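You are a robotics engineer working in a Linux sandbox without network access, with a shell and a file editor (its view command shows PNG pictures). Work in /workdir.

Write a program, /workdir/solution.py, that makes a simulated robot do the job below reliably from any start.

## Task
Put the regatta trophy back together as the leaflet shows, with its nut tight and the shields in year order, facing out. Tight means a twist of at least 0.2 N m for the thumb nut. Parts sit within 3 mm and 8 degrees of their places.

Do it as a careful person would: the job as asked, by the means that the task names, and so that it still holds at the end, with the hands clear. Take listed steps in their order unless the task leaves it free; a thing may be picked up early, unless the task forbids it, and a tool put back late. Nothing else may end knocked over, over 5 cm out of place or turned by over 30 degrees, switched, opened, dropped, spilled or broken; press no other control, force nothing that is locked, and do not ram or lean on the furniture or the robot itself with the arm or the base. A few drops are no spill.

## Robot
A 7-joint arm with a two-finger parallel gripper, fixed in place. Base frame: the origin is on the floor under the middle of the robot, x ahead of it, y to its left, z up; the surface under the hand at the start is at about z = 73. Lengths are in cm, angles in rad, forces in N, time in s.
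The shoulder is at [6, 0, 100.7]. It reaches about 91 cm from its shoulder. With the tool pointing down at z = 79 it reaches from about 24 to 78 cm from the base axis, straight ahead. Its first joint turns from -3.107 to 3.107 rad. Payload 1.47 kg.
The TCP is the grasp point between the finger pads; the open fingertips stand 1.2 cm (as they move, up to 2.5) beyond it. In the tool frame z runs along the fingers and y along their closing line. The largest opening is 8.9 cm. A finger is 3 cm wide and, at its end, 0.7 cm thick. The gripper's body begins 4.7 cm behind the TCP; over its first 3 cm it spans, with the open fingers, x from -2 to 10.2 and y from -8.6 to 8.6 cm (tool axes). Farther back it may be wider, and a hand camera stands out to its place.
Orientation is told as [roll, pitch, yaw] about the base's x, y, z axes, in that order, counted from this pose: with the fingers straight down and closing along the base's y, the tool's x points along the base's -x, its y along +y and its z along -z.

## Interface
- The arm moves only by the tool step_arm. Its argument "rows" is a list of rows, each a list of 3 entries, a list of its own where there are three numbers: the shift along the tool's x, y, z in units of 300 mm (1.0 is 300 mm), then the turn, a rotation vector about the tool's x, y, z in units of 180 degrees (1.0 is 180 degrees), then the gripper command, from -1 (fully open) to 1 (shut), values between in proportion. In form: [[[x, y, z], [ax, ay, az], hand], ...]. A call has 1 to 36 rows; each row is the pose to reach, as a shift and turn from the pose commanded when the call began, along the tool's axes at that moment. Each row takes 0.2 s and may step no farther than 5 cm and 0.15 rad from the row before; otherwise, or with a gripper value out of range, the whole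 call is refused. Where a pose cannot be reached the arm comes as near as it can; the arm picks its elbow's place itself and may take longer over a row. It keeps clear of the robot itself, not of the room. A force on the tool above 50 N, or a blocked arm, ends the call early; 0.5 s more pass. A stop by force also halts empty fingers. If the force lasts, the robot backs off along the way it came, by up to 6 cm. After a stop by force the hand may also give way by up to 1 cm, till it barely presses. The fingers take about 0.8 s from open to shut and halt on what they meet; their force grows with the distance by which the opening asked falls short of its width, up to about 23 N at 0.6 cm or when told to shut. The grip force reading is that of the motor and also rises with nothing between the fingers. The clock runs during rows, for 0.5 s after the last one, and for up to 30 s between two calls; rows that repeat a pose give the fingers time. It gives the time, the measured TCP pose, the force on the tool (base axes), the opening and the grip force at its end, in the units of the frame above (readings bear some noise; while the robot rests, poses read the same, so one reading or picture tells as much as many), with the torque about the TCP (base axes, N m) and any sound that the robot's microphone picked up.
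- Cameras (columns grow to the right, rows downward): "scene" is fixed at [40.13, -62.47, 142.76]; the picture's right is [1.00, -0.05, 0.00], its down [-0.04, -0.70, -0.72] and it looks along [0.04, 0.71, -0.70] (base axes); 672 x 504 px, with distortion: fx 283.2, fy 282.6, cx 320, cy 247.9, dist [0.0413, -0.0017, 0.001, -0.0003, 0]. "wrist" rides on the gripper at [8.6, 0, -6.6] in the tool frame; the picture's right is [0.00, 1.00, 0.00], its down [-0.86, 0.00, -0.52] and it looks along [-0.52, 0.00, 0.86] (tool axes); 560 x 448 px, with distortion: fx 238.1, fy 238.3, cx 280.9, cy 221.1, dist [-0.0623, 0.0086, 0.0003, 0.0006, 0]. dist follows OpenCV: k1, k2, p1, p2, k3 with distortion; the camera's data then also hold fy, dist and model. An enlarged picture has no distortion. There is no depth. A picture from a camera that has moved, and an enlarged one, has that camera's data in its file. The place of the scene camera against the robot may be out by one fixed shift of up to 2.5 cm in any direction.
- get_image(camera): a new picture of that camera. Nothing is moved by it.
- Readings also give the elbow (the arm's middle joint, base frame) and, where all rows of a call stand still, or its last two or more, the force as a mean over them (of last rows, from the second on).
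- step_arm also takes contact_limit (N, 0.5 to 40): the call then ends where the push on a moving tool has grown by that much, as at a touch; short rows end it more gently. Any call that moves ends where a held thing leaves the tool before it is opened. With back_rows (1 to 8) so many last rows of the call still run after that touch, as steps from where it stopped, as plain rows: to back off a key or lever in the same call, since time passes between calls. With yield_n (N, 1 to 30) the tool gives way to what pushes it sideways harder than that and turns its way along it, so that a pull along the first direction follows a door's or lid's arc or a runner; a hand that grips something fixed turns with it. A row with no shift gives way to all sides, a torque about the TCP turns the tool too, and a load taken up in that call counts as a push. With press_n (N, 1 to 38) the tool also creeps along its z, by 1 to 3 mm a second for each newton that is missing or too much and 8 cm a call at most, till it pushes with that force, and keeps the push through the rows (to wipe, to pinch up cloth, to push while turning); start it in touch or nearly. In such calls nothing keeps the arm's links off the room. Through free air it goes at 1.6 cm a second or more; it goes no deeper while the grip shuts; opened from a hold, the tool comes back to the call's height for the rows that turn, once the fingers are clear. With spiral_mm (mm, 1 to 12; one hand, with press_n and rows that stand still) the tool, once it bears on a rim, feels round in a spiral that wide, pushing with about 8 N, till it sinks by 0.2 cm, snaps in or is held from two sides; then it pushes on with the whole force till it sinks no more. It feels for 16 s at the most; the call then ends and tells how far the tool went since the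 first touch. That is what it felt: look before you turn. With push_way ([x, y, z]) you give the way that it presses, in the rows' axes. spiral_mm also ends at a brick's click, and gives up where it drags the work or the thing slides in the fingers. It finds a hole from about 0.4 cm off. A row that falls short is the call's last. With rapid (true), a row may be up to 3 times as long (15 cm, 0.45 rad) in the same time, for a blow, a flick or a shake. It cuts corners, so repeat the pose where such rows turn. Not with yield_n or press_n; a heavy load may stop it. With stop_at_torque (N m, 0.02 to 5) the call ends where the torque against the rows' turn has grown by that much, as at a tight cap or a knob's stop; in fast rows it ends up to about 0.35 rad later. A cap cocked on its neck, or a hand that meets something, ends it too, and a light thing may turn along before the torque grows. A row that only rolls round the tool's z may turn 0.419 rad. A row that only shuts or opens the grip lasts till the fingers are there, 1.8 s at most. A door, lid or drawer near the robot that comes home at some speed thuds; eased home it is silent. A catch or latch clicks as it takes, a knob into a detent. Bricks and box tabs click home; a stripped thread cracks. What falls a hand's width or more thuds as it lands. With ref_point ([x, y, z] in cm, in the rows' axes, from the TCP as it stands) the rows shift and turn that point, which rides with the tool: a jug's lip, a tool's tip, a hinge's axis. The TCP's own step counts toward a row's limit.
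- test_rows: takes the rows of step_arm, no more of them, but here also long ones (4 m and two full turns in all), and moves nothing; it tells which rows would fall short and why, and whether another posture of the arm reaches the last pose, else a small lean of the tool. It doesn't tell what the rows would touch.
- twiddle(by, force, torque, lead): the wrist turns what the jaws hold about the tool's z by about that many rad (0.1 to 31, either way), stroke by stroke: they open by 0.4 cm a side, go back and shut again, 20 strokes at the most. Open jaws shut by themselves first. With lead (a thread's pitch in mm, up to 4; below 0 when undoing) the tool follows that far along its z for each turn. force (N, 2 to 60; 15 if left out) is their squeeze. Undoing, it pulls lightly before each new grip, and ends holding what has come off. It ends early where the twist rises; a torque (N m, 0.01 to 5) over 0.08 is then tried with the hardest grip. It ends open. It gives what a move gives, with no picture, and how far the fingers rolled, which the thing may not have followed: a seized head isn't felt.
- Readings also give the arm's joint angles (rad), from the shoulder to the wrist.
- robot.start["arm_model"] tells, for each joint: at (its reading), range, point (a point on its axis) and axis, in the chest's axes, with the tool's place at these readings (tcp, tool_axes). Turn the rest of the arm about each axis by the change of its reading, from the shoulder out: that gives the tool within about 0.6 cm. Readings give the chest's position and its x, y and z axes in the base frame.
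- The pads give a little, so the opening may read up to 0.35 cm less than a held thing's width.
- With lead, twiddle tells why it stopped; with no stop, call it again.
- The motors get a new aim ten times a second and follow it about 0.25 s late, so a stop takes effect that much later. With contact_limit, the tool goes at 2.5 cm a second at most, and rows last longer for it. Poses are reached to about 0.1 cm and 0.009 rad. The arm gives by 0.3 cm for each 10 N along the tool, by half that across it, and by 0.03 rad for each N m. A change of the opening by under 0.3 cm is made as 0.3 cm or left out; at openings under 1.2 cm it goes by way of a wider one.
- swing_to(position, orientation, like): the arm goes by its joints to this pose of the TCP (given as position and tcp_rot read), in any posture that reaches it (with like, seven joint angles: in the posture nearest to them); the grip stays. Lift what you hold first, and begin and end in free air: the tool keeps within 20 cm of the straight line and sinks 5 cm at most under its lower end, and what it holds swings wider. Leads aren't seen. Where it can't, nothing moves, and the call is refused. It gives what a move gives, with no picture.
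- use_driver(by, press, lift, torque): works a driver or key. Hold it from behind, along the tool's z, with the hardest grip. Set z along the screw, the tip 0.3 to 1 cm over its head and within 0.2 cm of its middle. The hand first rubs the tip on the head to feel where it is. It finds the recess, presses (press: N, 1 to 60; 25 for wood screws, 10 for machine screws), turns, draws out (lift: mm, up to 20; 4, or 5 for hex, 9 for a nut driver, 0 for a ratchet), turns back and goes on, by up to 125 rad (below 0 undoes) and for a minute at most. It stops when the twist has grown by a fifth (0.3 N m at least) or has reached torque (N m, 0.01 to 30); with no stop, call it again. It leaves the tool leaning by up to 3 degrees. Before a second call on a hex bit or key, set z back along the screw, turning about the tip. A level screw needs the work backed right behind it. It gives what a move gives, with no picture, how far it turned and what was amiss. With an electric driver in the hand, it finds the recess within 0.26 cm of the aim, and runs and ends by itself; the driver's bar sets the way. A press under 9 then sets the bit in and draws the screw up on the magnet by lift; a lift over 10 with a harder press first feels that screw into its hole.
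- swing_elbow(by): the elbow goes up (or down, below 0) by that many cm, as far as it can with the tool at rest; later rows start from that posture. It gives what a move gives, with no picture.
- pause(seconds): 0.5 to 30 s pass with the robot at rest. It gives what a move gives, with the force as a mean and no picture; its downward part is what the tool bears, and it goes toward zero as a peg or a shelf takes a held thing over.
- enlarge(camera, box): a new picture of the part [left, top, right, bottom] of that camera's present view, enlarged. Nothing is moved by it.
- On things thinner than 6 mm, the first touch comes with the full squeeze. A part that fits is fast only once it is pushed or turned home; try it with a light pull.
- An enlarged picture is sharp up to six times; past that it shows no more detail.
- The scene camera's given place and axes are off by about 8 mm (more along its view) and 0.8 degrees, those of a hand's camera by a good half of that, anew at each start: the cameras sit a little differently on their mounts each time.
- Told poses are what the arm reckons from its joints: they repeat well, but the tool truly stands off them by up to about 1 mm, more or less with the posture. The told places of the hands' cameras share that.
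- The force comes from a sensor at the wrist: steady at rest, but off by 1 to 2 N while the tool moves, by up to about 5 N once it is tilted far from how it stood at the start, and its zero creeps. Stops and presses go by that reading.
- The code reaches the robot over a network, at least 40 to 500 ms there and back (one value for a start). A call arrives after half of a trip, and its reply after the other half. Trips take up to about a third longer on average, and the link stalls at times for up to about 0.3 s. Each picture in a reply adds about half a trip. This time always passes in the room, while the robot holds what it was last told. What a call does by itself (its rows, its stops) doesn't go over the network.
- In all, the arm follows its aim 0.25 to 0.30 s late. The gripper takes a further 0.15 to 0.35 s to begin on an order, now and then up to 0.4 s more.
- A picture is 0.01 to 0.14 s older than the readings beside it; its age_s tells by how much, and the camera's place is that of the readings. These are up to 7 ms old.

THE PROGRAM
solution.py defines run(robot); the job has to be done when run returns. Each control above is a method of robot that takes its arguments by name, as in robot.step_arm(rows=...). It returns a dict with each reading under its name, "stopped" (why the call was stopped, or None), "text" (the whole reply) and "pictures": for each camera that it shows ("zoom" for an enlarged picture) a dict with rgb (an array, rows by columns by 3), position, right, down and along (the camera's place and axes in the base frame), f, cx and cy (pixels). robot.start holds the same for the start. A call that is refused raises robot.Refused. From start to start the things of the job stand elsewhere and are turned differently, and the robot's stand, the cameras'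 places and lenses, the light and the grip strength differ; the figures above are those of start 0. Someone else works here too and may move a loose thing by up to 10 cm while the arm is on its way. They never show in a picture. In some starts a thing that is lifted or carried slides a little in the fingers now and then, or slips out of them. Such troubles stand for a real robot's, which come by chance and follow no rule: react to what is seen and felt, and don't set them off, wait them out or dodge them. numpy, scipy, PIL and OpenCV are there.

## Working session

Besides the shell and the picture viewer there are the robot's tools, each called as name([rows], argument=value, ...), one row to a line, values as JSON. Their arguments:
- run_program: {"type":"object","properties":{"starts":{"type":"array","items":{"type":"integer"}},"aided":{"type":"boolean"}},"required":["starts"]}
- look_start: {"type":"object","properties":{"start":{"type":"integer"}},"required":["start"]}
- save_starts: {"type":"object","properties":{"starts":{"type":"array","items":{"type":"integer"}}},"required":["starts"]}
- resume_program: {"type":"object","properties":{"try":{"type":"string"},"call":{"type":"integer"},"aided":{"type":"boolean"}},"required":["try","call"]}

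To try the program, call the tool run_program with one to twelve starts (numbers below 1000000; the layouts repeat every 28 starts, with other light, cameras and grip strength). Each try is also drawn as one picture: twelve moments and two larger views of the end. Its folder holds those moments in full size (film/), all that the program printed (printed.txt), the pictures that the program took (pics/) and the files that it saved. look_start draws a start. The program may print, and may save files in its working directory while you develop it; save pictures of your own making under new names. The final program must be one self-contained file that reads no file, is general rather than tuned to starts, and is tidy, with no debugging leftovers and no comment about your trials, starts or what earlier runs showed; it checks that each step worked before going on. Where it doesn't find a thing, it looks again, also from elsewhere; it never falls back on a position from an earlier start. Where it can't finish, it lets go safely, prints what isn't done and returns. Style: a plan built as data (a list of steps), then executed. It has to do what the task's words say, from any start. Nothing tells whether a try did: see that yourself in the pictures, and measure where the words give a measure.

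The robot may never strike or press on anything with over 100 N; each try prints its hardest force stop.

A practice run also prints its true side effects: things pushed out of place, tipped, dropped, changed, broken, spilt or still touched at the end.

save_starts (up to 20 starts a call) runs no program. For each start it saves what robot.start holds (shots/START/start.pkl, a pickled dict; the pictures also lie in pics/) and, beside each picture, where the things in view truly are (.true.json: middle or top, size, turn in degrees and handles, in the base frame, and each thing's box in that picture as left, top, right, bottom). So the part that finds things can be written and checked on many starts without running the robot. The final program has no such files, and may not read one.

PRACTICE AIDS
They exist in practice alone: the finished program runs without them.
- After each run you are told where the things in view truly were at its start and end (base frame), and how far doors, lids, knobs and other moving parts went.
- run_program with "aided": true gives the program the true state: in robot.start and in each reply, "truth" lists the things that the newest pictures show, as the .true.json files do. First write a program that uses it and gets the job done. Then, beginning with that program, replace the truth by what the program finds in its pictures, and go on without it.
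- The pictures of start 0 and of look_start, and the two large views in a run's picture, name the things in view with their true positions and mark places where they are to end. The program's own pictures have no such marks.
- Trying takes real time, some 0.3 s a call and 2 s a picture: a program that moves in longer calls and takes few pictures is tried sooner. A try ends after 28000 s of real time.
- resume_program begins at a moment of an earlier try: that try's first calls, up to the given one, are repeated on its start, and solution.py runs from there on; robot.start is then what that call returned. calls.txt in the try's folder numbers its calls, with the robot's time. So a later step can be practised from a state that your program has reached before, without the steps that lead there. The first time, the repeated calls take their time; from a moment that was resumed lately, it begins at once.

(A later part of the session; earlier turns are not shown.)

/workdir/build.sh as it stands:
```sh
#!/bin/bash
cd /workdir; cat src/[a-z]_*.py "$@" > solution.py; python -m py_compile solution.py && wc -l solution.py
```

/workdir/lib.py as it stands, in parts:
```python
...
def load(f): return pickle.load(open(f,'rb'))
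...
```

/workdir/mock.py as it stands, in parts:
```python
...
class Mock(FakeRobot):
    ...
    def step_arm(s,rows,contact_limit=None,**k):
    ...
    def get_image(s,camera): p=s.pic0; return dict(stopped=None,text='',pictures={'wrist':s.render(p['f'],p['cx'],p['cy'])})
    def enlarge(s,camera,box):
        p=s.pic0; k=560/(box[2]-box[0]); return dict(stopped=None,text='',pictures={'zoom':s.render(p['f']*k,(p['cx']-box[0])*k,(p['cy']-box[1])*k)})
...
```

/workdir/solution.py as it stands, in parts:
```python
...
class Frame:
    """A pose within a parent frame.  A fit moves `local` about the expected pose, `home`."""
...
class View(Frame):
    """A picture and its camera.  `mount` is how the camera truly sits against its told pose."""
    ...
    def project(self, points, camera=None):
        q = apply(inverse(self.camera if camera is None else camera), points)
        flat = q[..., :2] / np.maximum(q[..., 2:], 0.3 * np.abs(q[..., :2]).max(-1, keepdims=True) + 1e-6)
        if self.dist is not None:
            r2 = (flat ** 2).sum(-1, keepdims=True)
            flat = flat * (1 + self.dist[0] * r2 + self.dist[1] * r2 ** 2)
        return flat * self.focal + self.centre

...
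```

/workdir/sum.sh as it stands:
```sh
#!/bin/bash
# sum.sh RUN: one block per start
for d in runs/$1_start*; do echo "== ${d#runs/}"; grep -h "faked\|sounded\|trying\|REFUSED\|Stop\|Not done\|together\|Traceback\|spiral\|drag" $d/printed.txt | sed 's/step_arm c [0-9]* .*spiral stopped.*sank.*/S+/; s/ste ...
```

run_program(starts=[201,202,203,204,205,206,207,208], aided=true)

```text
start 201: the program ran to its end; ended at 1666 s after 826 calls; force stops 0; side effects: none; picture: runs/024_start201/film.png
truly, at the start (base frame, cm): trophy plinth middle [43.2, 48.7, 80.2], turned -37.0 degrees; round tier middle [27.3, 59.3, 73.9], turned 96.0 degrees; bell foot middle [16.5, 70.8, 73.8], turned -106.0 degrees; column middle [26.4, 69.2, 74.3], turned 89.0 degrees; sea disc middle [15.4, 54.7, 73.6], turned -162.0 degrees; boat hull middle [27.1, 39.6, 74.3], turned -49.0 degrees; mainsail middle [62.4, 34.9, 83.0], turned -74.0 degrees; jib sail middle [65.6, 24.3, 81.3], turned -74.0 degrees; rudder middle [57.9, 29.0, 76.2], turned -74.0 degrees; year shield middle [52.6, 9.5, 76.0], turned -60.0 degrees; year shield middle [44.2, 24.1, 76.0], turned -60.0 degrees; year shield middle [55.4, 4.7, 76.0], turned -60.0 degrees; year shield middle [49.8, 14.4, 76.0], turned -60.0 degrees; year shield middle [47.0, 19.2, 76.0], turned -60.0 degrees; thumb nut middle [13.9, 45.4, 73.7], turned -126.0 degrees; shield strip middle [49.8, 14.4, 74.0], turned -60.0 degrees
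truly, at the end (base frame, cm): trophy plinth middle [43.2, 48.7, 80.2], turned -37.0 degrees; round tier middle [43.6, 49.2, 77.3], turned 31.0 degrees; bell foot middle [43.6, 49.2, 79.0], turned -60.0 degrees; column middle [43.6, 49.2, 81.1], turned 143.0 degrees; sea disc middle [43.5, 49.2, 83.0], turned 161.0 degrees; boat hull middle [43.0, 49.7, 84.9], turned -37.0 degrees; mainsail middle [62.5, 34.9, 83.0], turned -74.0 degrees; jib sail middle [65.6, 24.3, 81.3], turned -73.0 degrees; rudder middle [46.7, 48.1, 87.7], turned -38.0 degrees; year shield middle [33.7, 50.2, 77.4], turned -38.0 degrees; year shield middle [37.1, 47.7, 77.4], turned -37.0 degrees; year shield middle [40.4, 45.1, 77.4], turned -37.0 degrees; year shield middle [43.7, 42.6, 77.4], turned -39.0 degrees; year shield middle [47.1, 40.1, 77.4], turned -37.0 degrees; thumb nut middle [43.6, 49.2, 86.9], turned -174.0 degrees; leaflet middle [62.6, 58.4, 86.3], turned -45.0 degrees

start 202: the program ran to its end; ended at 1146 s after 508 calls; force stops 0; side effects: none; picture: runs/024_start202/film.png
truly, at the start (base frame, cm): trophy plinth middle [41.9, 42.4, 80.2], turned -61.0 degrees; round tier middle [18.2, 74.7, 73.9], turned 38.0 degrees; bell foot middle [27.1, 69.9, 73.8], turned -139.0 degrees; column middle [8.4, 63.9, 74.3], turned -175.0 degrees; sea disc middle [20.7, 63.0, 73.6], turned -17.0 degrees; boat hull middle [5.6, 54.5, 74.3], turned -58.0 degrees; mainsail middle [59.0, 29.2, 83.0], turned -35.0 degrees; jib sail middle [68.1, 22.8, 81.3], turned -35.0 degrees; rudder middle [59.2, 21.7, 76.2], turned -35.0 degrees; year shield middle [33.8, 22.0, 76.0], turned -62.0 degrees; year shield middle [26.0, 36.8, 76.0], turned -62.0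 degrees; year shield middle [36.4, 17.0, 76.0], turned -62.0 degrees; year shield middle [31.2, 26.9, 76.0], turned -62.0 degrees; year shield middle [28.6, 31.9, 76.0], turned -62.0 degrees; thumb nut middle [16.1, 39.7, 73.7], turned 114.0 degrees; shield strip middle [31.2, 26.9, 74.0], turned -62.0 degrees
truly, at the end (base frame, cm): trophy plinth middle [41.9, 42.4, 80.2], turned -61.0 degrees; round tier middle [42.5, 42.8, 77.3], turned 22.0 degrees; bell foot middle [42.6, 42.7, 79.0], turned -129.0 degrees; column middle [42.5, 42.7, 81.1], turned 74.0 degrees; sea disc middle [42.6, 42.7, 83.0], turned -55.0 degrees; boat hull middle [42.2, 43.4, 84.9], turned -61.0 degrees; mainsail middle [43.0, 41.9, 91.8], turned -61.0 degrees; jib sail middle [39.1, 48.8, 90.1], turned -61.0 degrees; rudder middle [45.7, 37.2, 85.0], turned -61.0 degrees; year shield middle [34.0, 47.5, 77.4], turned -61.0 degrees; year shield middle [35.9, 43.9, 77.4], turned -61.0 degrees; year shield middle [38.0, 40.2, 77.4], turned -60.0 degrees; year shield middle [40.1, 36.6, 77.4], turned -61.0 degrees; year shield middle [42.1, 32.9, 77.4], turned -61.0 degrees; thumb nut middle [42.5, 42.7, 86.9], turned 50.0 degrees; shield strip middle [31.2, 26.9, 74.0], turned -62.0 degrees

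start 203: the program ran to its end; ended at 1079 s after 494 calls; force stops 0; side effects: none; picture: runs/024_start203/film.png
truly, at the start (base frame, cm): trophy plinth middle [37.4, 39.6, 80.2], turned -45.0 degrees; round tier middle [19.8, 71.5, 73.9], turned 177.0 degrees; bell foot middle [16.6, 60.5, 73.8], turned -127.0 degrees; column middle [14.8, 53.3, 74.3], turned 6.0 degrees; sea disc middle [19.1, 41.9, 73.6], turned -29.0 degrees; boat hull middle [7.9, 37.7, 74.3], turned -45.0 degrees; mainsail middle [52.0, 23.8, 83.0], turned -42.0 degrees; jib sail middle [60.3, 16.4, 81.3], turned -42.0 degrees; rudder middle [51.3, 16.4, 76.2], turned -42.0 degrees; year shield middle [34.6, 20.1, 76.0], turned -46.0 degrees; year shield middle [22.9, 32.1, 76.0], turned -46.0 degrees; year shield middle [38.5, 16.1, 76.0], turned -46.0 degrees; year shield middle [30.7, 24.1, 76.0], turned -46.0 degrees; year shield middle [26.8, 28.1, 76.0], turned -46.0 degrees; thumb nut middle [3.2, 68.8, 73.7], turned 33.0 degrees; sail block middle [53.1, 18.8, 75.2], turned -42.0 degrees
truly, at the end (base frame, cm): trophy plinth middle [37.4, 39.6, 80.2], turned -45.0 degrees; round tier middle [37.9, 40.1, 77.3], turned 86.0 degrees; bell foot middle [37.9, 40.1, 79.0], turned -21.0 degrees; column middle [37.9, 40.1, 81.1], turned 89.0 degrees; sea disc middle [37.9, 40.1, 83.0], turned 172.0 degrees; boat hull middle [37.4, 40.6, 84.9], turned -46.0 degrees; mainsail middle [38.7, 39.4, 91.8], turned -46.0 degrees; jib sail middle [33.0, 45.1, 90.1], turned -46.0 degrees; rudder middle [42.5, 35.6, 85.0], turned -46.0 degrees; year shield middle [28.3, 42.4, 77.4], turned -45.0 degrees; year shield middle [31.3, 39.5, 77.4], turned -45.0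 degrees; year shield middle [34.2, 36.5, 77.4], turned -45.0 degrees; year shield middle [37.1, 33.5, 77.4], turned -46.0 degrees; year shield middle [40.1, 30.4, 77.4], turned -46.0 degrees; thumb nut middle [37.9, 40.1, 86.9], turned -95.0 degrees; shield strip middle [30.7, 24.1, 74.0], turned -45.0 degrees

start 204: the program ran to its end; ended at 1015 s after 512 calls; force stops 0; side effects: none; picture: runs/024_start204/film.png
truly, at the start (base frame, cm): trophy plinth middle [63.4, 22.0, 80.2], turned -42.0 degrees; round tier middle [40.8, 28.0, 73.9], turned 115.0 degrees; bell foot middle [52.1, 40.8, 73.8], turned 137.0 degrees; column middle [47.9, 57.7, 74.3], turned -162.0 degrees; sea disc middle [27.6, 42.4, 73.6], turned -51.0 degrees; boat hull middle [31.4, 23.2, 74.3], turned -49.0 degrees; mainsail middle [76.8, 4.4, 83.0], turned -27.0 degrees; jib sail middle [86.6, -0.7, 81.3], turned -27.0 degrees; rudder middle [77.9, -3.0, 76.2], turned -27.0 degrees; year shield middle [60.5, -4.0, 76.0], turned -49.0 degrees; year shield middle [49.5, 8.6, 76.0], turned -49.0 degrees; year shield middle [64.2, -8.2, 76.0], turned -49.0 degrees; year shield middle [56.8, 0.2, 76.0], turned -49.0 degrees; year shield middle [53.2, 4.4, 76.0], turned -49.0 degrees; thumb nut middle [47.4, 20.2, 73.7], turned 161.0 degrees; shield strip middle [56.8, 0.2, 74.0], turned -49.0 degrees
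truly, at the end (base frame, cm): trophy plinth middle [63.4, 21.9, 80.2], turned -41.0 degrees; round tier middle [63.9, 22.5, 77.3], turned -18.0 degrees; bell foot middle [63.9, 22.5, 79.0], turned 119.0 degrees; column middle [63.9, 22.4, 81.1], turned -137.0 degrees; sea disc middle [63.9, 22.4, 83.0], turned 65.0 degrees; boat hull middle [63.3, 23.0, 84.9], turned -41.0 degrees; mainsail middle [64.6, 21.8, 91.8], turned -41.0 degrees; jib sail middle [58.6, 27.1, 90.1], turned -41.0 degrees; rudder middle [68.7, 18.3, 85.0], turned -41.0 degrees; year shield middle [54.2, 24.2, 77.4], turned -41.0 degrees; year shield middle [57.3, 21.3, 77.4], turned -42.0 degrees; year shield middle [60.5, 18.5, 77.4], turned -41.0 degrees; year shield middle [63.6, 15.9, 77.4], turned -41.0 degrees; year shield middle [66.7, 13.0, 77.4], turned -41.0 degrees; thumb nut middle [63.9, 22.4, 86.9], turned -177.0 degrees; shield strip middle [56.8, 0.2, 74.0], turned -49.0 degrees

start 205: the program ran to its end; ended at 1187 s after 527 calls; force stops 0; side effects: none; picture: runs/024_start205/film.png
truly, at the start (base frame, cm): trophy plinth middle [30.0, 45.7, 80.2], turned -48.0 degrees; round tier middle [5.9, 65.6, 73.9], turned 57.0 degrees; bell foot middle [18.3, 32.8, 73.8], turned -82.0 degrees; column middle [17.9, 67.2, 74.3], turned 105.0 degrees; sea disc middle [0.3, 74.1, 73.6], turned 143.0 degrees; boat hull middle [5.8, 45.1, 74.3], turned -45.0 degrees; mainsail middle [46.5, 30.7, 83.0], turned -53.0 degrees; jib sail middle [53.3, 21.9, 81.3], turned -53.0 degrees; rudder middle [44.4, 23.6, 76.2], turned -53.0 degrees; year shield middle [36.0, 15.3, 76.0], turned -36.0 degrees; year shield middle [22.3, 25.1, 76.0], turned -36.0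 degrees; year shield middle [40.6, 12.1, 76.0], turned -36.0 degrees; year shield middle [31.4, 18.6, 76.0], turned -36.0 degrees; year shield middle [26.9, 21.8, 76.0], turned -36.0 degrees; thumb nut middle [-4.3, 59.9, 73.7], turned -24.0 degrees; sail block middle [46.7, 25.6, 75.2], turned -53.0 degrees
truly, at the end (base frame, cm): trophy plinth middle [30.0, 45.7, 80.2], turned -48.0 degrees; round tier middle [30.6, 46.2, 77.3], turned 146.0 degrees; bell foot middle [30.6, 46.2, 79.0], turned 48.0 degrees; column middle [30.5, 46.1, 81.1], turned 107.0 degrees; sea disc middle [30.6, 46.1, 83.0], turned -128.0 degrees; boat hull middle [30.0, 46.8, 84.9], turned -48.0 degrees; mainsail middle [31.2, 45.4, 91.8], turned -48.0 degrees; jib sail middle [25.9, 51.5, 90.1], turned -49.0 degrees; rudder middle [34.8, 41.5, 85.0], turned -48.0 degrees; year shield middle [21.2, 49.0, 77.4], turned -48.0 degrees; year shield middle [24.0, 45.9, 77.4], turned -48.0 degrees; year shield middle [26.7, 42.7, 77.4], turned -48.0 degrees; year shield middle [29.6, 39.6, 77.4], turned -48.0 degrees; year shield middle [32.4, 36.5, 77.4], turned -48.0 degrees; thumb nut middle [30.6, 46.2, 86.9], turned -97.0 degrees; leaflet middle [45.9, 59.3, 86.3], turned -47.0 degrees

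start 206: the program ran to its end; ended at 1003 s after 510 calls; force stops 0; side effects: none; picture: runs/024_start206/film.png
truly, at the start (base frame, cm): trophy plinth middle [60.3, -22.0, 80.2], turned 79.0 degrees; round tier middle [52.4, -1.1, 73.9], turned 84.0 degrees; bell foot middle [63.9, -4.2, 73.8], turned -36.0 degrees; column middle [77.5, 6.3, 74.3], turned 141.0 degrees; sea disc middle [57.6, 14.4, 73.6], turned -8.0 degrees; boat hull middle [40.8, -6.4, 74.3], turned -101.0 degrees; mainsail middle [61.4, -50.0, 83.0], turned -64.0 degrees; jib sail middle [66.3, -60.0, 81.3], turned -64.0 degrees; rudder middle [57.9, -56.5, 76.2], turned -64.0 degrees; year shield middle [38.9, -47.4, 76.0], turned -96.0 degrees; year shield middle [40.6, -30.6, 76.0], turned -96.0 degrees; year shield middle [38.3, -52.9, 76.0], turned -96.0 degrees; year shield middle [39.4, -41.8, 76.0], turned -96.0 degrees; year shield middle [40.0, -36.2, 76.0], turned -96.0 degrees; thumb nut middle [72.0, 0.1, 73.7], turned 104.0 degrees; shield strip middle [39.4, -41.8, 74.0], turned -96.0 degrees
truly, at the end (base frame, cm): trophy plinth middle [60.3, -22.0, 80.2], turned 79.0 degrees; round tier middle [59.7, -21.7, 77.3], turned -61.0 degrees; bell foot middle [59.6, -21.8, 79.0], turned -2.0 degrees; column middle [59.6, -21.8, 81.1], turned 128.0 degrees; sea disc middle [59.6, -21.8, 83.0], turned 3.0 degrees; boat hull middle [59.5, -22.6, 84.9], turned 79.0 degrees; mainsail middle [59.8, -20.9, 91.8], turned 79.0 degrees; jib sail middle [58.3, -28.7, 90.1], turned 79.0 degrees; rudder middle [60.9, -15.6, 85.0], turned 80.0 degrees; year shield middle [63.1, -31.0, 77.4], turned 79.0 degrees; year shield middle [63.9, -26.9, 77.4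], turned 79.0 degrees; year shield middle [64.8, -22.8, 77.4], turned 79.0 degrees; year shield middle [65.5, -18.7, 77.4], turned 79.0 degrees; year shield middle [66.3, -14.6, 77.4], turned 79.0 degrees; thumb nut middle [59.6, -21.8, 86.9], turned 69.0 degrees; leaflet middle [80.6, -28.0, 86.3], turned -90.0 degrees

start 207: the program ran to its end; ended at 1212 s after 525 calls; force stops 0; side effects: none; picture: runs/024_start207/film.png
truly, at the start (base frame, cm): trophy plinth middle [54.1, 3.9, 80.2], turned -89.0 degrees; round tier middle [42.3, 3.9, 73.9], turned 107.0 degrees; bell foot middle [51.6, 46.8, 73.8], turned 15.0 degrees; column middle [37.9, 42.7, 74.3], turned 151.0 degrees; sea disc middle [51.9, 27.6, 73.6], turned 49.0 degrees; boat hull middle [37.9, 26.8, 74.3], turned 113.0 degrees; mainsail middle [58.4, -17.0, 83.0], turned -81.0 degrees; jib sail middle [60.2, -28.0, 81.3], turned -81.0 degrees; rudder middle [53.2, -22.3, 76.2], turned -81.0 degrees; year shield middle [36.7, -21.7, 76.0], turned -104.0 degrees; year shield middle [40.7, -5.4, 76.0], turned -104.0 degrees; year shield middle [35.4, -27.2, 76.0], turned -104.0 degrees; year shield middle [38.1, -16.3, 76.0], turned -104.0 degrees; year shield middle [39.4, -10.8, 76.0], turned -104.0 degrees; thumb nut middle [31.4, 10.1, 73.7], turned -179.0 degrees; shield strip middle [38.1, -16.3, 74.0], turned -104.0 degrees
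truly, at the end (base frame, cm): trophy plinth middle [54.1, 3.9, 80.2], turned -89.0 degrees; round tier middle [54.8, 3.9, 77.3], turned -25.0 degrees; bell foot middle [54.8, 4.0, 79.0], turned -133.0 degrees; column middle [54.8, 3.9, 81.1], turned -163.0 degrees; sea disc middle [54.9, 3.9, 83.0], turned 4.0 degrees; boat hull middle [54.7, 4.7, 84.9], turned -89.0 degrees; mainsail middle [54.7, 3.0, 91.8], turned -89.0 degrees; jib sail middle [54.6, 11.0, 90.1], turned -89.0 degrees; rudder middle [54.9, -2.4, 85.0], turned -89.0 degrees; year shield middle [49.4, 12.2, 77.4], turned -88.0 degrees; year shield middle [49.5, 8.0, 77.4], turned -89.0 degrees; year shield middle [49.5, 3.8, 77.4], turned -89.0 degrees; year shield middle [49.8, -0.4, 77.4], turned -88.0 degrees; year shield middle [49.8, -4.6, 77.4], turned -89.0 degrees; thumb nut middle [54.8, 3.9, 86.9], turned 93.0 degrees; leaflet middle [74.2, 7.5, 86.3], turned -89.0 degrees

start 208: the program ran to its end; ended at 1021 s after 509 calls; force stops 0; side effects: none; picture: runs/024_start208/film.png
truly, at the start (base frame, cm): trophy plinth middle [36.9, 43.3, 80.2], turned -68.0 degrees; round tier middle [-4.7, 63.0, 73.9], turned -50.0 degrees; bell foot middle [25.6, 59.1, 73.8], turned -143.0 degrees; column middle [2.3, 47.8, 74.3], turned 14.0 degrees; sea disc middle [12.2, 58.6, 73.6], turned 34.0 degrees; boat hull middle [14.7, 40.7, 74.3], turned -54.0 degrees; mainsail middle [51.0, 26.8, 83.0], turned -38.0 degrees; jib sail middle [59.8, 20.0, 81.3], turned -38.0 degrees; rudder middle [50.8, 19.4, 76.2], turned -38.0 degrees; year shield middle [39.1, 15.3, 76.0], turned -42.0 degrees; year shield middle [26.6, 26.5, 76.0], turned -42.0 degrees; year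 shield middle [43.3, 11.6, 76.0], turned -42.0 degrees; year shield middle [35.0, 19.1, 76.0], turned -42.0 degrees; year shield middle [30.8, 22.8, 76.0], turned -42.0 degrees; thumb nut middle [10.5, 78.5, 73.7], turned -119.0 degrees; shield strip middle [35.0, 19.1, 74.0], turned -42.0 degrees
truly, at the end (base frame, cm): trophy plinth middle [36.9, 43.2, 80.2], turned -68.0 degrees; round tier middle [37.7, 43.5, 77.3], turned 19.0 degrees; bell foot middle [37.6, 43.4, 79.0], turned -46.0 degrees; column middle [37.6, 43.5, 81.1], turned 91.0 degrees; sea disc middle [37.6, 43.5, 83.0], turned 14.0 degrees; boat hull middle [37.3, 44.2, 84.9], turned -67.0 degrees; mainsail middle [37.9, 42.6, 91.8], turned -67.0 degrees; jib sail middle [34.9, 50.0, 90.1], turned -67.0 degrees; rudder middle [40.0, 37.6, 85.0], turned -68.0 degrees; year shield middle [29.7, 49.4, 77.4], turned -69.0 degrees; year shield middle [31.2, 45.5, 77.4], turned -68.0 degrees; year shield middle [32.7, 41.6, 77.4], turned -69.0 degrees; year shield middle [34.3, 37.7, 77.4], turned -69.0 degrees; year shield middle [35.7, 33.8, 77.4], turned -68.0 degrees; thumb nut middle [37.6, 43.5, 86.9], turned 110.0 degrees; shield strip middle [34.9, 19.0, 74.0], turned -42.0 degrees
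```

```bash
cd /workdir && ./sum.sh 024; grep -n "^rudder" runs/024_start201/printed.txt | head -1; awk '/^rudder/{f=1} f' runs/024_start201/printed.txt | cut -c1-190 | head -70
```

```text
== 024_start201
the blue shield does not go in| snd| S+| S-| snd|the rudder is not between the fingers| REFUSED swing_to it found no way there; nothing moved|Stopping: the rudder is nowhere to be seen.|Not done: rudder, mainsail, jib.|
== 024_start202
 S+|the bell foot is not where it was| S+|The trophy is together.|
== 024_start203
 S+| S+|The trophy is together.|
== 024_start204
 S+| snd| S-| snd| S+| S+|no free way for the arm|no free way for the arm| snd| S+|The trophy is together.|
== 024_start205
 S+|the column is not where it was|The trophy is together.|
== 024_start206
no free way for the arm|The trophy is together.|
== 024_start207
 snd|the bell foot has slipped out of the fingers| S+|The trophy is together.|
== 024_start208
 S-| S+|The trophy is together.|
174:rudder c 418 t 850.0 cpu 100
rudder c 418 t 850.0 cpu 100
  grip w 1.0 lean 0 cost 0.03 rise 6.0 [ 0.5  0.5  0.   1.6  0.   1.  -1.4]
   centre [ 8.59  0.   -6.79] bias [ 0.08  0.1  -0.02]
  096_conf_rudder c 425 [0.81, 0.73] [-0.01  0.03  0.  ] [-0.  -0.  -0.5] true-off [-0.2 -0.  -0.1]
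  097_conf_rudder c 428 [0.85, 0.6] [-0.02  0.02  0.01] [-1.2 -0.  -0.3] true-off [-0.1  0.  -0. ]
  098_held_rudder c 431 [0.78] [-0.02 -0.   -0.01] [-0.   0.  -0.1] w1.01 true-off [-0.1  0.  -0. ]
  spot hull [7.6 0.  2.6] 1.0 short 0.0 lean -1 cost 0.06 rise 6.0 [ 0.8  0.6  0.   1.3 -0.   1.3 -1.7]
  099_conf_plinth c 436 [0.73]  true-off [-0.1 -0.1 -0.1]
  100_held_rudder c 439 [0.8] [0. 0. 0.] [0. 0. 0.] w1.01 home [-0.09 -0.02  0.59] [-0.1 -5.9 -0.6] true-off [-0.5  0.3  0.3]
  101_conf_plinth c 440 [0.62]  true-off [-0.1 -0.1 -0.1]
    step_arm c 443 [50.08, 45.44, 93.65] [-0.1, 0.1, 1.1] w 1.01  stopped in row 15: the force on the tool changed by as much as was ask 
   MOVED rudder [48.7, 46.5, 89.1] [46.7, 48.1, 87.7] -38.0 -38.0 46 call 444
   sounded [-0.06 -0.02  0.16]
the rudder is not between the fingers; trying again
  102_rank_rudder c 456 [0.51] [(0.51, 57.8, 41.4, 73.6, (0.1), None), (0.49, 57.3, 27.4, 80.8, (1.0), 'block'), (0.47, 48.6, 38.9, 77.0, (0.1), None)] true-off [-11.8   5.1  14.4] [(87.7, 4
  103_rank_rudder c 482 [0.26] [(0.28, 60.2, 42.2, 73.6, (0.1), None), (0.27, 57.9, 41.5, 73.6, (0.1), None), (0.24, 61.6, 42.6, 73.6, (0.1), None)] true-off [-12.    5.   14.4] [(87.7, 46)]
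  104_rank_rudder c 499 [0.18, 0.43] [(0.23, 57.4, 27.5, 80.6, (0.9), 'block')] true-off [-10.8  19.3   8.2] [(87.7, 46)]
  105_rank_rudder c 523 [0.41] [(0.42, 48.7, 38.9, 77.0, (0.1), None)] true-off [-1.8  7.4 11. ] [(87.7, 46)]
  single_out rudder False [48.4 40.7 76.7] [0.15 0.98 0.08] merit 0.42 cpu 118
   REFUSED swing_to it found no way there; nothing moved
  106_rank_rudder c 540 [0.49] [(0.51, 45.1, 52.5, 77.5, (-0.0), None), (0.48, 44.2, 55.2, 78.9, (0.5), None), (0.48, 43.4, 56.0, 77.5, (0.0), None)] true-off [ 0.6 -3.7  8.9] [(87.7, 46)]
  107_rank_rudder c 567 [0.47] [(0.47, 45.0, 52.2, 77.2, (-0.0), None), (0.41, 47.4, 52.2, 77.6, (0.1), None), (0.38, 49.5, 49.2, 77.2, (-0.0), None)] true-off [ 0.6 -3.6  9.3] [(87.7, 46)]
  108_rank_rudder c 589 [0.38] [(0.38, 43.7, 55.9, 76.7, (0.1), None), (0.31, 43.0, 56.2, 78.4, (0.5), None)] true-off [ 4.3 -8.4 10. ] [(87.7, 46)]
  109_rank_rudder c 607 [0.21] [(0.27, 44.4, 26.5, 75.8, (0.1), None), (0.26, 44.7, 26.4, 75.8, (0.1), None), (0.23, 45.7, 22.2, 77.6, (0.5), None)] true-off [ 2.7 23.3 12.2] [(87.7, 46)]
  single_out rudder False [44.1 24.8 75.3] [0.16 0.98 0.08] merit 0.27 cpu 147
  110_rank_rudder c 607 [0.43] [(0.43, 60.2, 46.1, 75.9, (-0.6), None), (0.42, 59.4, 46.7, 75.7, (0.2), None), (0.42, 63.8, 42.8, 74.5, (-0.3), None)] true-off [-14.9   3.   11.9] [(87.7, 46
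  111_rank_rudder c 631 [0.39] [(0.39, 62.1, 44.3, 76.0, (-0.6), None), (0.39, 60.8, 46.1, 74.8, (-0.1), None), (0.38, 60.2, 46.1, 75.9, (-0.6), None)] true-off [-14.3   2.4  11.9] [(87.7, 4
  112_rank_rudder c 655 [0.35] [(0.35, 55.4, 50.7, 76.1, (0.7), None)] true-off [-9.9 -1.3 11.6] [(87.7, 46)]
  113_rank_rudder c 684 [0.34] [(0.34, 49.3, 57.2, 75.4, (0.2), None)] true-off [-3.6 -9.  13.7] [(87.7, 46)]
  single_out rudder False [50.4 57.1 74. ] [0.89 0.39 0.24] merit 0.36 cpu 204
  114_rank_rudder c 707 [0.61] [(0.64, 16.7, 85.8, 77.1, (1.0), None), (0.61, 31.8, 50.9, 77.0, (0.1), None), (0.6, 90.4, 26.4, 74.0, (0.1), None)] true-off [ 31.1 -38.5  11.8] [(87.7, 46)]
  115_rank_rudder c 712 [0.46] [(0.36, 15.1, 87.5, 77.1, (1.0), None), (0.36, 16.6, 86.2, 77.0, (1.0), None), (0.34, 16.1, 87.5, 74.6, (-1.0), None)] true-off [ 30.9 -38.4  11.9] [(87.7, 46)
  116_rank_rudder c 730 [0.37] [(0.36, 32.0, 51.1, 77.0, (0.1), None), (0.35, 33.9, 48.5, 78.8, (0.5), None), (0.34, 34.9, 47.7, 77.8, (-1.0), None)] true-off [13.  -3.1 11. ] [(87.7, 46)]
  117_rank_rudder c 730 [0.0] [(-0.1, 90.4, 26.4, 74.0, (0.1), None)]
  single_out rudder False [91.4 27.3 75.2] [-0.99 -0.09  0.06] merit 0.0 cpu 250
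  118_rank_rudder c 754 [0.78] [(0.68, 18.5, 104.8, 74.2, (0.1), None), (0.67, 18.8, 105.4, 74.8, (-1.0), None), (0.67, 18.9, 105.5, 74.7, (-1.0), None)] true-off [ 27.8 -58.   12.3] [(87.7,
  119_rank_rudder c 754 [0.0] [(-0.1, 18.5, 104.8, 74.2, (0.1), None), (-0.1, 18.8, 105.4, 74.8, (-1.0), None), (-0.1, 18.9, 105.5, 74.7, (-1.0), None)]
  120_rank_rudder c 754 [0.0] [(-0.1, 93.1, 29.8, 74.1, (-0.0), None), (-0.1, 95.8, 32.5, 74.1, (-0.0), None), (-0.1, 94.2, 30.9, 74.1, (-0.0), None)]
  121_rank_rudder c 768 [0.36] [(0.37, 17.1, 81.7, 73.7, (0.1), None), (0.36, 18.0, 81.6, 73.7, (0.1), None), (0.35, 13.1, 86.5, 77.0, (1.0), None)] true-off [ 29.5 -35.3  14.3] [(87.7, 46)]
  single_out rudder False [17.2 83.4 73.4] [ 0.15 -0.98  0.08] merit 0.38 cpu 296
  122_rank_rudder c 791 [0.64] [(0.64, 91.8, 28.3, 74.0, (0.0), None), (0.63, 84.8, 21.3, 74.0, (0.0), None), (0.62, 90.6, 27.1, 74.0, (0.1), None)] true-off [-45.9  18.8  12.4] [(87.7, 46)]
  123_rank_rudder c 791 [0.0] [(-0.1, 91.8, 28.3, 74.0, (0.0), None), (-0.1, 90.6, 27.1, 74.0, (0.1), None), (-0.1, 93.1, 29.6, 74.0, (0.0), None)]
   MOVED beer bottle [83.9, -11.0, 80.9] [96.3, 1.4, 80.9] -23.0 -45.0 0 call 793
  124_rank_rudder c 803 [0.4] [(0.4, 84.9, 21.4, 73.6, (0.0), None), (0.39, 88.9, 25.4, 73.7, (-0.0), None), (0.38, 87.9, 24.4, 73.7, (-0.0), None)] true-off [-39.   25.6  12.8] [(87.7, 46)]
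  125_rank_rudder c 818 [0.44] [(0.44, 15.1, 84.1, 77.5, (1.0), None), (0.44, 20.0, 83.5, 73.7, (0.1), None), (0.4, 17.1, 81.7, 73.7, (0.1), None)] true-off [ 30.8 -35.   11.3] [(87.7, 46)]
  single_out rudder False [15.9 83.  76.7] [-0.04 -0.04  1.  ] merit 0.49 cpu 343
Stopping: the rudder is nowhere to be seen.
Not done: rudder, mainsail, jib.
  126_conf_plinth c 826 [0.68]  true-off [-0.1 -0.1 -0.1]
   face [-8.4 -4.6  3.4] [(0.2, -1, [1.52, -0.17])]
   face [-4.2 -4.5  3.4] [(0.21, -1, [0.11, -0.1])]
   face [ 0.  -4.5  3.4] [(0.3, -1, [-0.26, 0.58])]
   face [ 4.2 -4.5  3.4] [(0.23, -1, [0.33, -2.37])]
   face [ 8.4 -4.5  3.4] [(0.26, -1, [-0.78, -0.75])]
END c 826 t 1665.6 cpu 344
                                                                                                                                                                                              
```

```bash
cd /workdir && cat dev_slide.py; for f in runs/01[6-9]_start*/printed.txt runs/02[0-4]_start*/printed.txt; do awk -v F=$f '/^rudder/{f=1} /^mainsail/{f=0} f && /faked|sounded|trying|spiral|MOVED rudder|inserted/{s=s "|" substr($0,1,70)} END{if (s ~ /sounded|faked/) print substr(F,6,13), s}' $f; done | sed 's/step_arm c [0-9]* \[[^|]*/S/g; s/  */ /g' | cut -c1-330
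```

```text
# ---- stress: thin parts are gripped too high or turned, and the program is not told
import zlib
RNG = {}
plain_grasp, plain_fetch, plain_refit = Job.grasp, Job.fetch, Job.refit_load
def slid_grasp(self, part, grip):
    arm = self.arm
    if not RNG.pop("armed", False) or grip.width > THIN: return plain_grasp(self, part, grip)
    rng = RNG.setdefault("rng", np.random.default_rng(zlib.crc32(str(arm.robot.start["position"]).encode() + str(self.things["plinth"].pose[:2, 3].round()).encode())))
    over = part.corners[:, 2].max() - underside(fingers(grip.width), arm.hand.pose)
    if rng.random() < 0.45: depth, turn = min(over - rng.uniform(0.25, 0.9), rng.uniform(1.8, 2.8)), 0.0
    else: depth, turn = rng.uniform(0.3, 0.7), rng.choice([-1, 1]) * rng.uniform(0.04, 0.17)
    was = arm.hand.pose
    arm.move(raised(was @ pose(turn=(0, turn, 0)), depth), 0.3, contact_limit=4)
    print(f"  ## faked slide {depth:.2f} turn {np.degrees(turn):.1f} overlap left {over - depth:.2f}; true hold", (inverse(arm.hand.pose) @ was)[:3, 3].round(2), round(-np.degrees(turn), 1))
    part.put(arm.hand.pose @ inverse(was) @ part.pose)
    plain_grasp(self, part, grip)
    RNG["skip"] = rng.random() < 0.7
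def slid_fetch(self, step):
    RNG["armed"] = step.part not in RNG.setdefault("did", set()); RNG["did"].add(step.part)
    plain_fetch(self, step)
def slid_refit(self, *a, **k):
    if not RNG.pop("skip", False) or k: plain_refit(self, *a, **k)
Job.grasp, Job.fetch, Job.refit_load = slid_grasp, slid_fetch, slid_refit
019_start14/p | sounded [-0.02 0. 0.59]| inserted [-0. -0.01 0.04] [-0.9, 0.8, -0.3]
020_start11/p | ## faked slide 0.53 turn 3.7 overlap left 0.81; true hold [-0. -0.| sounded [-0.09 -0. -0.04]| S| inserted [0.11 0.08 0.04] [-1.1, -1.0, 0.6]
020_start18/p | ## faked slide 0.62 turn -3.2 overlap left 0.73; true hold [-0. 0|the rudder has slipped out of the fingers; trying again| inserted [0.02 0.04 0.16] [-1.3, -0.3, 1.6]
020_start20/p | ## faked slide 0.37 turn 2.7 overlap left 1.05; true hold [ 0.02 -0.| sounded [-0.12 0.01 0.33]| inserted [-0.06 0.05 0.06] [2.0, 1.3, 0.0]
020_start21/p | ## faked slide 0.69 turn 7.5 overlap left 0.59; true hold [-0.07 0.| S|the rudder has slipped out of the fingers; trying again| MOVED rudder [34.3, 50.6, 89.0] [44.3, 56.4, 75.6] 141.0 -53.0 144 |no grip on the rudder serves; trying again|no grip on the rudder serves; trying again|no grip on the rudder serves; tr
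020_start23/p | ## faked slide 0.49 turn -2.3 overlap left 0.81; true hold [-0.03 -0| sounded [ 0.01 0.01 -0.02]| S| inserted [ 0.1 -0.11 3.81] [2.8, 1.4, 5.7]|the rudder does not go in; trying again| sounded [-0.02 0.01 -0.1 ]| S| inserted [0.77 0.23 3.52] [0.4, -3.4, 2.8]|the rudder does not go in; trying again| sounded [-0.08
020_start4/pr | ## faked slide 1.01 turn 0.0 overlap left 0.36; true hold [ 0. -0.| sounded [-0.06 0. 0.04]| S| inserted [-0.1 0.01 0.24] [-1.4, -0.7, -1.7]
021_start0/pr | ## faked slide 0.68 turn 7.0 overlap left 0.41; true hold [-0.08 0.| sounded [-0.02 -0.01 0.06]| inserted [-0.13 0. 0.07] [-2.2, 3.6, 0.9]
021_start17/p | ## faked slide 0.36 turn 3.2 overlap left 0.66; true hold [0.03 0.02| sounded [ 0.44 -0.02 0. ]| inserted [-0.07 0.02 -0.03] [-1.1, 2.5, 0.1]
021_start23/p | ## faked slide 0.49 turn -2.3 overlap left 0.51; true hold [0.09 0.0| sounded [0.49 0. 0.08]| inserted [-0.12 0.04 -0.07] [-0.5, -0.7, 0.0]
021_start24/p | ## faked slide 0.29 turn 0.0 overlap left 0.71; true hold [-0.01 -0.| sounded [ 0.54 0.03 -0. ]| S| inserted [ 0.22 0.03 -0.05] [-0.1, 0.3, 0.3]
021_start27/p | ## faked slide 0.54 turn 0.0 overlap left 0.54; true hold [-0.01 0.| sounded [0.26 0. 0.08]| S| inserted [-0.23 0.02 -0.03] [0.3, -0.8, -0.5]
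024_start201/ | MOVED rudder [48.7, 46.5, 89.1] [46.7, 48.1, 87.7] -38.0 -38.0 46 c| sounded [-0.06 -0.02 0.16]|the rudder is not between the fingers; trying again
024_start204/ | sounded [-0.17 0. 0. ]| S| inserted [-0.2 -0.02 0.04] [0.1, -0.1, 0.1]
```

```bash
cd /workdir && python - <<'EOF'
import cv2, numpy as np
d='runs/024_start201/'
a=cv2.imread(d+'098_held_rudder.jpg'); b=cv2.imread(d+'100_held_rudder.jpg'); c=cv2.imread(d+'101_conf_plinth.jpg')
cv2.imwrite('tmp/m.png',np.hstack([a,b,c]))
import pickle
for n in ('098_held_rudder','100_held_rudder','101_conf_plinth'):
    p=pickle.load(open(d+n+'.pkl','rb')); print([t for t in p['views'][0][3] if t['name']=='rudder'], p['hand'][:3,3])
EOF
```

```text
[{'name': 'rudder', 'centre': [58.0, 29.0, 82.3], 'size': [4.7, 1.0, 5.6], 'yaw': -74.0, 'tilt': 0, 'foot_top_z': [79.5, 85.1]}] [58.37161781 27.80172245 86.5911024 ]
[{'name': 'rudder', 'centre': [48.7, 45.6, 90.2], 'size': [4.7, 1.0, 5.6], 'yaw': -37.0, 'tilt': 2, 'foot_top_z': [87.4, 93.1]}] [49.71864726 44.90824639 94.90988606]
[{'name': 'rudder', 'centre': [48.7, 45.6, 90.3], 'size': [4.7, 1.0, 5.6], 'yaw': -37.0, 'tilt': 2, 'foot_top_z': [87.4, 93.1]}] [49.71969279 44.90877024 94.9205508 ]
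```

View /workdir/tmp/m.png

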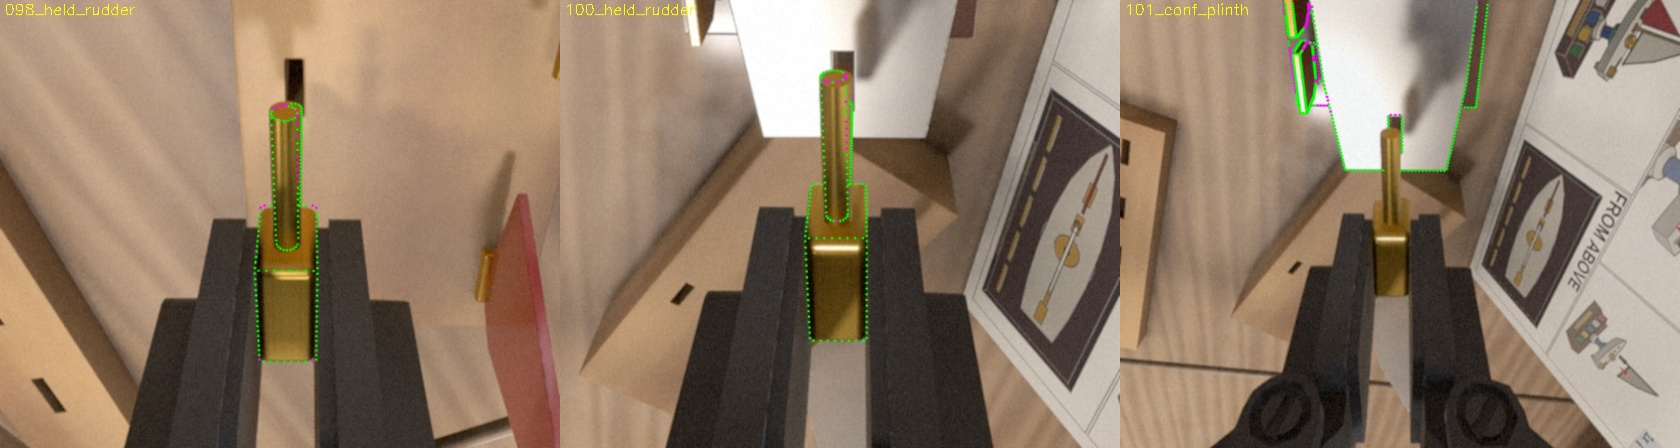

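```bash
cd /workdir && sed -n 438,448p runs/024_start201/calls.txt; cp solution.py tmp/sol_dev.py; cat > dev_x.py <<'EOF'


def run(robot):
    np.set_printoptions(precision=2, suppress=True, linewidth=170)
    def show(rep, tag):
        print(tag, rep["position"], rep["ft_force"], rep["wrist_torque"], rep["width"], [(t["centre"], t["yaw"], t["tilt"], t["foot_top_z"]) for t in rep.get("truth") or [] if t["name"] == "rudder"])
    show(robot.start, "start")
    pic = robot.get_image(camera="scene")["pictures"]["scene"]
    v = View(pic, Frame()); c = v.project(np.array([robot.start["position"]]) - (0, 0, 4))[0]
    box = [int(c[0] - 56), int(c[1] - 42), int(c[0] + 56), int(c[1] + 42)]
    def shot(tag):
        rep = robot.enlarge(camera="scene", box=box); show(rep, tag); cv2.imwrite(f"x_{tag}.png", rep["pictures"]["zoom"]["rgb"][..., ::-1])
    shot("before")
    jaws = float(np.clip(1 - (1.85 - 0.07) / 4.44, -1, 1))
    rep = robot.step_arm(rows=[[[0, 0, 0], [0, 0, 0], jaws]]); show(rep, "open"); shot("after")
    robot.pause(seconds=1); shot("later")
EOF
./build.sh dev_x.py
```

```text
438 879.6 s step_arm
439 879.7 s enlarge
440 880.6 s enlarge
441 882.4 s step_arm
442 883.5 s step_arm
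443 887.1 s step_arm
444 888.8 s step_arm
445 890.1 s step_arm
446 892.0 s step_arm
447 893.9 s step_arm
448 896.0 s step_arm
1897 solution.py
```

resume_program(try="024_start201", call=443, aided=true)

```text
start 201: the program crashed; ended at 888 s after 2 calls; force stops 0; side effects: trophy rudder is still touched; picture: runs/025_start201/film.png
truly, at the start (base frame, cm): trophy plinth middle [43.2, 48.7, 80.2], turned -37.0 degrees; round tier middle [27.3, 59.3, 73.9], turned 96.0 degrees; bell foot middle [16.5, 70.8, 73.8], turned -106.0 degrees; column middle [26.4, 69.2, 74.3], turned 89.0 degrees; sea disc middle [15.4, 54.7, 73.6], turned -162.0 degrees; boat hull middle [27.1, 39.6, 74.3], turned -49.0 degrees; mainsail middle [62.4, 34.9, 83.0], turned -74.0 degrees; jib sail middle [65.6, 24.3, 81.3], turned -74.0 degrees; rudder middle [57.9, 29.0, 76.2], turned -74.0 degrees; year shield middle [52.6, 9.5, 76.0], turned -60.0 degrees; year shield middle [44.2, 24.1, 76.0], turned -60.0 degrees; year shield middle [55.4, 4.7, 76.0], turned -60.0 degrees; year shield middle [49.8, 14.4, 76.0], turned -60.0 degrees; year shield middle [47.0, 19.2, 76.0], turned -60.0 degrees; thumb nut middle [13.9, 45.4, 73.7], turned -126.0 degrees; shield strip middle [49.8, 14.4, 74.0], turned -60.0 degrees
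truly, at the end (base frame, cm): trophy plinth middle [43.2, 48.7, 80.2], turned -37.0 degrees; boat hull middle [43.0, 49.7, 84.9], turned -37.0 degrees; mainsail middle [62.5, 34.9, 83.0], turned -74.0 degrees; rudder middle [48.7, 46.5, 89.1], turned -38.0 degrees; year shield middle [33.7, 50.2, 77.4], turned -38.0 degrees; year shield middle [37.1, 47.7, 77.4], turned -37.0 degrees; year shield middle [40.4, 45.1, 77.4], turned -37.0 degrees; year shield middle [43.7, 42.6, 77.4], turned -39.0 degrees; year shield middle [47.1, 40.1, 77.4], turned -37.0 degrees; thumb nut middle [43.6, 49.2, 86.9], turned -174.0 degrees; leaflet middle [62.6, 58.4, 86.3], turned -45.0 degrees; sail block middle [60.8, 30.1, 75.2], turned -74.0 degrees; shield strip middle [49.7, 14.3, 74.0], turned -60.0 degrees
start [50.08, 45.43, 93.66] [-0.1, 0.1, 1.1] [0.0, -0.05, -0.02] 1.01 [([48.7, 46.5, 89.1], -38.0, 4, [86.2, 92.1])]
Traceback (most recent call last):
  File "solution.py", line 1894, in run
    shot("before")
    ~~~~^^^^^^^^^^
  File "solution.py", line 1893, in shot
    rep = robot.enlarge(camera="scene", box=box); show(rep, tag); cv2.imwrite(f"x_{tag}.png", rep["pictures"]["zoom"]["rgb"][..., ::-1])
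                                                  ~~~~^^^^^^^^^^
  File "solution.py", line 1887, in show
    print(tag, rep["position"], rep["ft_force"], rep["wrist_torque"], rep["width"], [(t["centre"], t["yaw"], t["tilt"], t["foot_top_z"]) for t in rep.get("truth") or [] if t["name"] == "rudder"])
               ~~~^^^^^^^^^^^^
KeyError: 'position'
```

```bash
cd /workdir && sed -i 's/print(tag, rep\["position"\], rep\["ft_force"\], rep\["wrist_torque"\], rep\["width"\],/print(tag, [rep.get(k) for k in ("position", "ft_force", "wrist_torque", "width")],/' dev_x.py && ./build.sh dev_x.py
```

```text
1897 solution.py
```

resume_program(try="024_start201", call=443, aided=true)

```text
start 201: the program ran to its end; ended at 891 s after 6 calls; force stops 0; side effects: none; picture: runs/026_start201/film.png
truly, at the start (base frame, cm): trophy plinth middle [43.2, 48.7, 80.2], turned -37.0 degrees; round tier middle [27.3, 59.3, 73.9], turned 96.0 degrees; bell foot middle [16.5, 70.8, 73.8], turned -106.0 degrees; column middle [26.4, 69.2, 74.3], turned 89.0 degrees; sea disc middle [15.4, 54.7, 73.6], turned -162.0 degrees; boat hull middle [27.1, 39.6, 74.3], turned -49.0 degrees; mainsail middle [62.4, 34.9, 83.0], turned -74.0 degrees; jib sail middle [65.6, 24.3, 81.3], turned -74.0 degrees; rudder middle [57.9, 29.0, 76.2], turned -74.0 degrees; year shield middle [52.6, 9.5, 76.0], turned -60.0 degrees; year shield middle [44.2, 24.1, 76.0], turned -60.0 degrees; year shield middle [55.4, 4.7, 76.0], turned -60.0 degrees; year shield middle [49.8, 14.4, 76.0], turned -60.0 degrees; year shield middle [47.0, 19.2, 76.0], turned -60.0 degrees; thumb nut middle [13.9, 45.4, 73.7], turned -126.0 degrees; shield strip middle [49.8, 14.4, 74.0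], turned -60.0 degrees
truly, at the end (base frame, cm): trophy plinth middle [43.2, 48.7, 80.2], turned -37.0 degrees; boat hull middle [43.0, 49.7, 84.9], turned -37.0 degrees; mainsail middle [62.5, 34.9, 83.0], turned -74.0 degrees; rudder middle [46.8, 48.0, 87.7], turned -38.0 degrees; year shield middle [33.7, 50.2, 77.4], turned -38.0 degrees; year shield middle [37.1, 47.7, 77.4], turned -37.0 degrees; year shield middle [40.4, 45.1, 77.4], turned -37.0 degrees; year shield middle [43.7, 42.6, 77.4], turned -39.0 degrees; year shield middle [47.1, 40.1, 77.4], turned -37.0 degrees; thumb nut middle [43.6, 49.2, 86.9], turned -174.0 degrees; leaflet middle [62.6, 58.4, 86.3], turned -45.0 degrees; sail block middle [60.8, 30.1, 75.2], turned -74.0 degrees; shield strip middle [49.7, 14.3, 74.0], turned -60.0 degrees
start [[50.08, 45.43, 93.66], [-0.1, 0.1, 1.1], [0.0, -0.05, -0.02], 1.01] [([48.7, 46.5, 89.1], -38.0, 4, [86.2, 92.1])]
before [None, None, None, None] [([48.7, 46.5, 89.1], -38.0, 4, [86.2, 92.1])]
open [[50.07, 45.43, 93.66], [-0.3, 0.1, 0.8], [-0.02, -0.06, -0.02], 1.8] [([46.8, 48.0, 87.7], -38.0, 46, [84.1, 91.3])]
after [None, None, None, None] [([46.8, 48.0, 87.7], -38.0, 46, [84.1, 91.3])]
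later [None, None, None, None] [([46.8, 48.0, 87.7], -38.0, 46, [84.1, 91.3])]
```

```bash
cd /workdir && python - <<'EOF'
import cv2, numpy as np
d='runs/026_start201/'
cv2.imwrite('tmp/m.png',np.hstack([cv2.imread(d+'x_before.png'),cv2.imread(d+'x_after.png')]))
EOF
```

```text
(no output)
```

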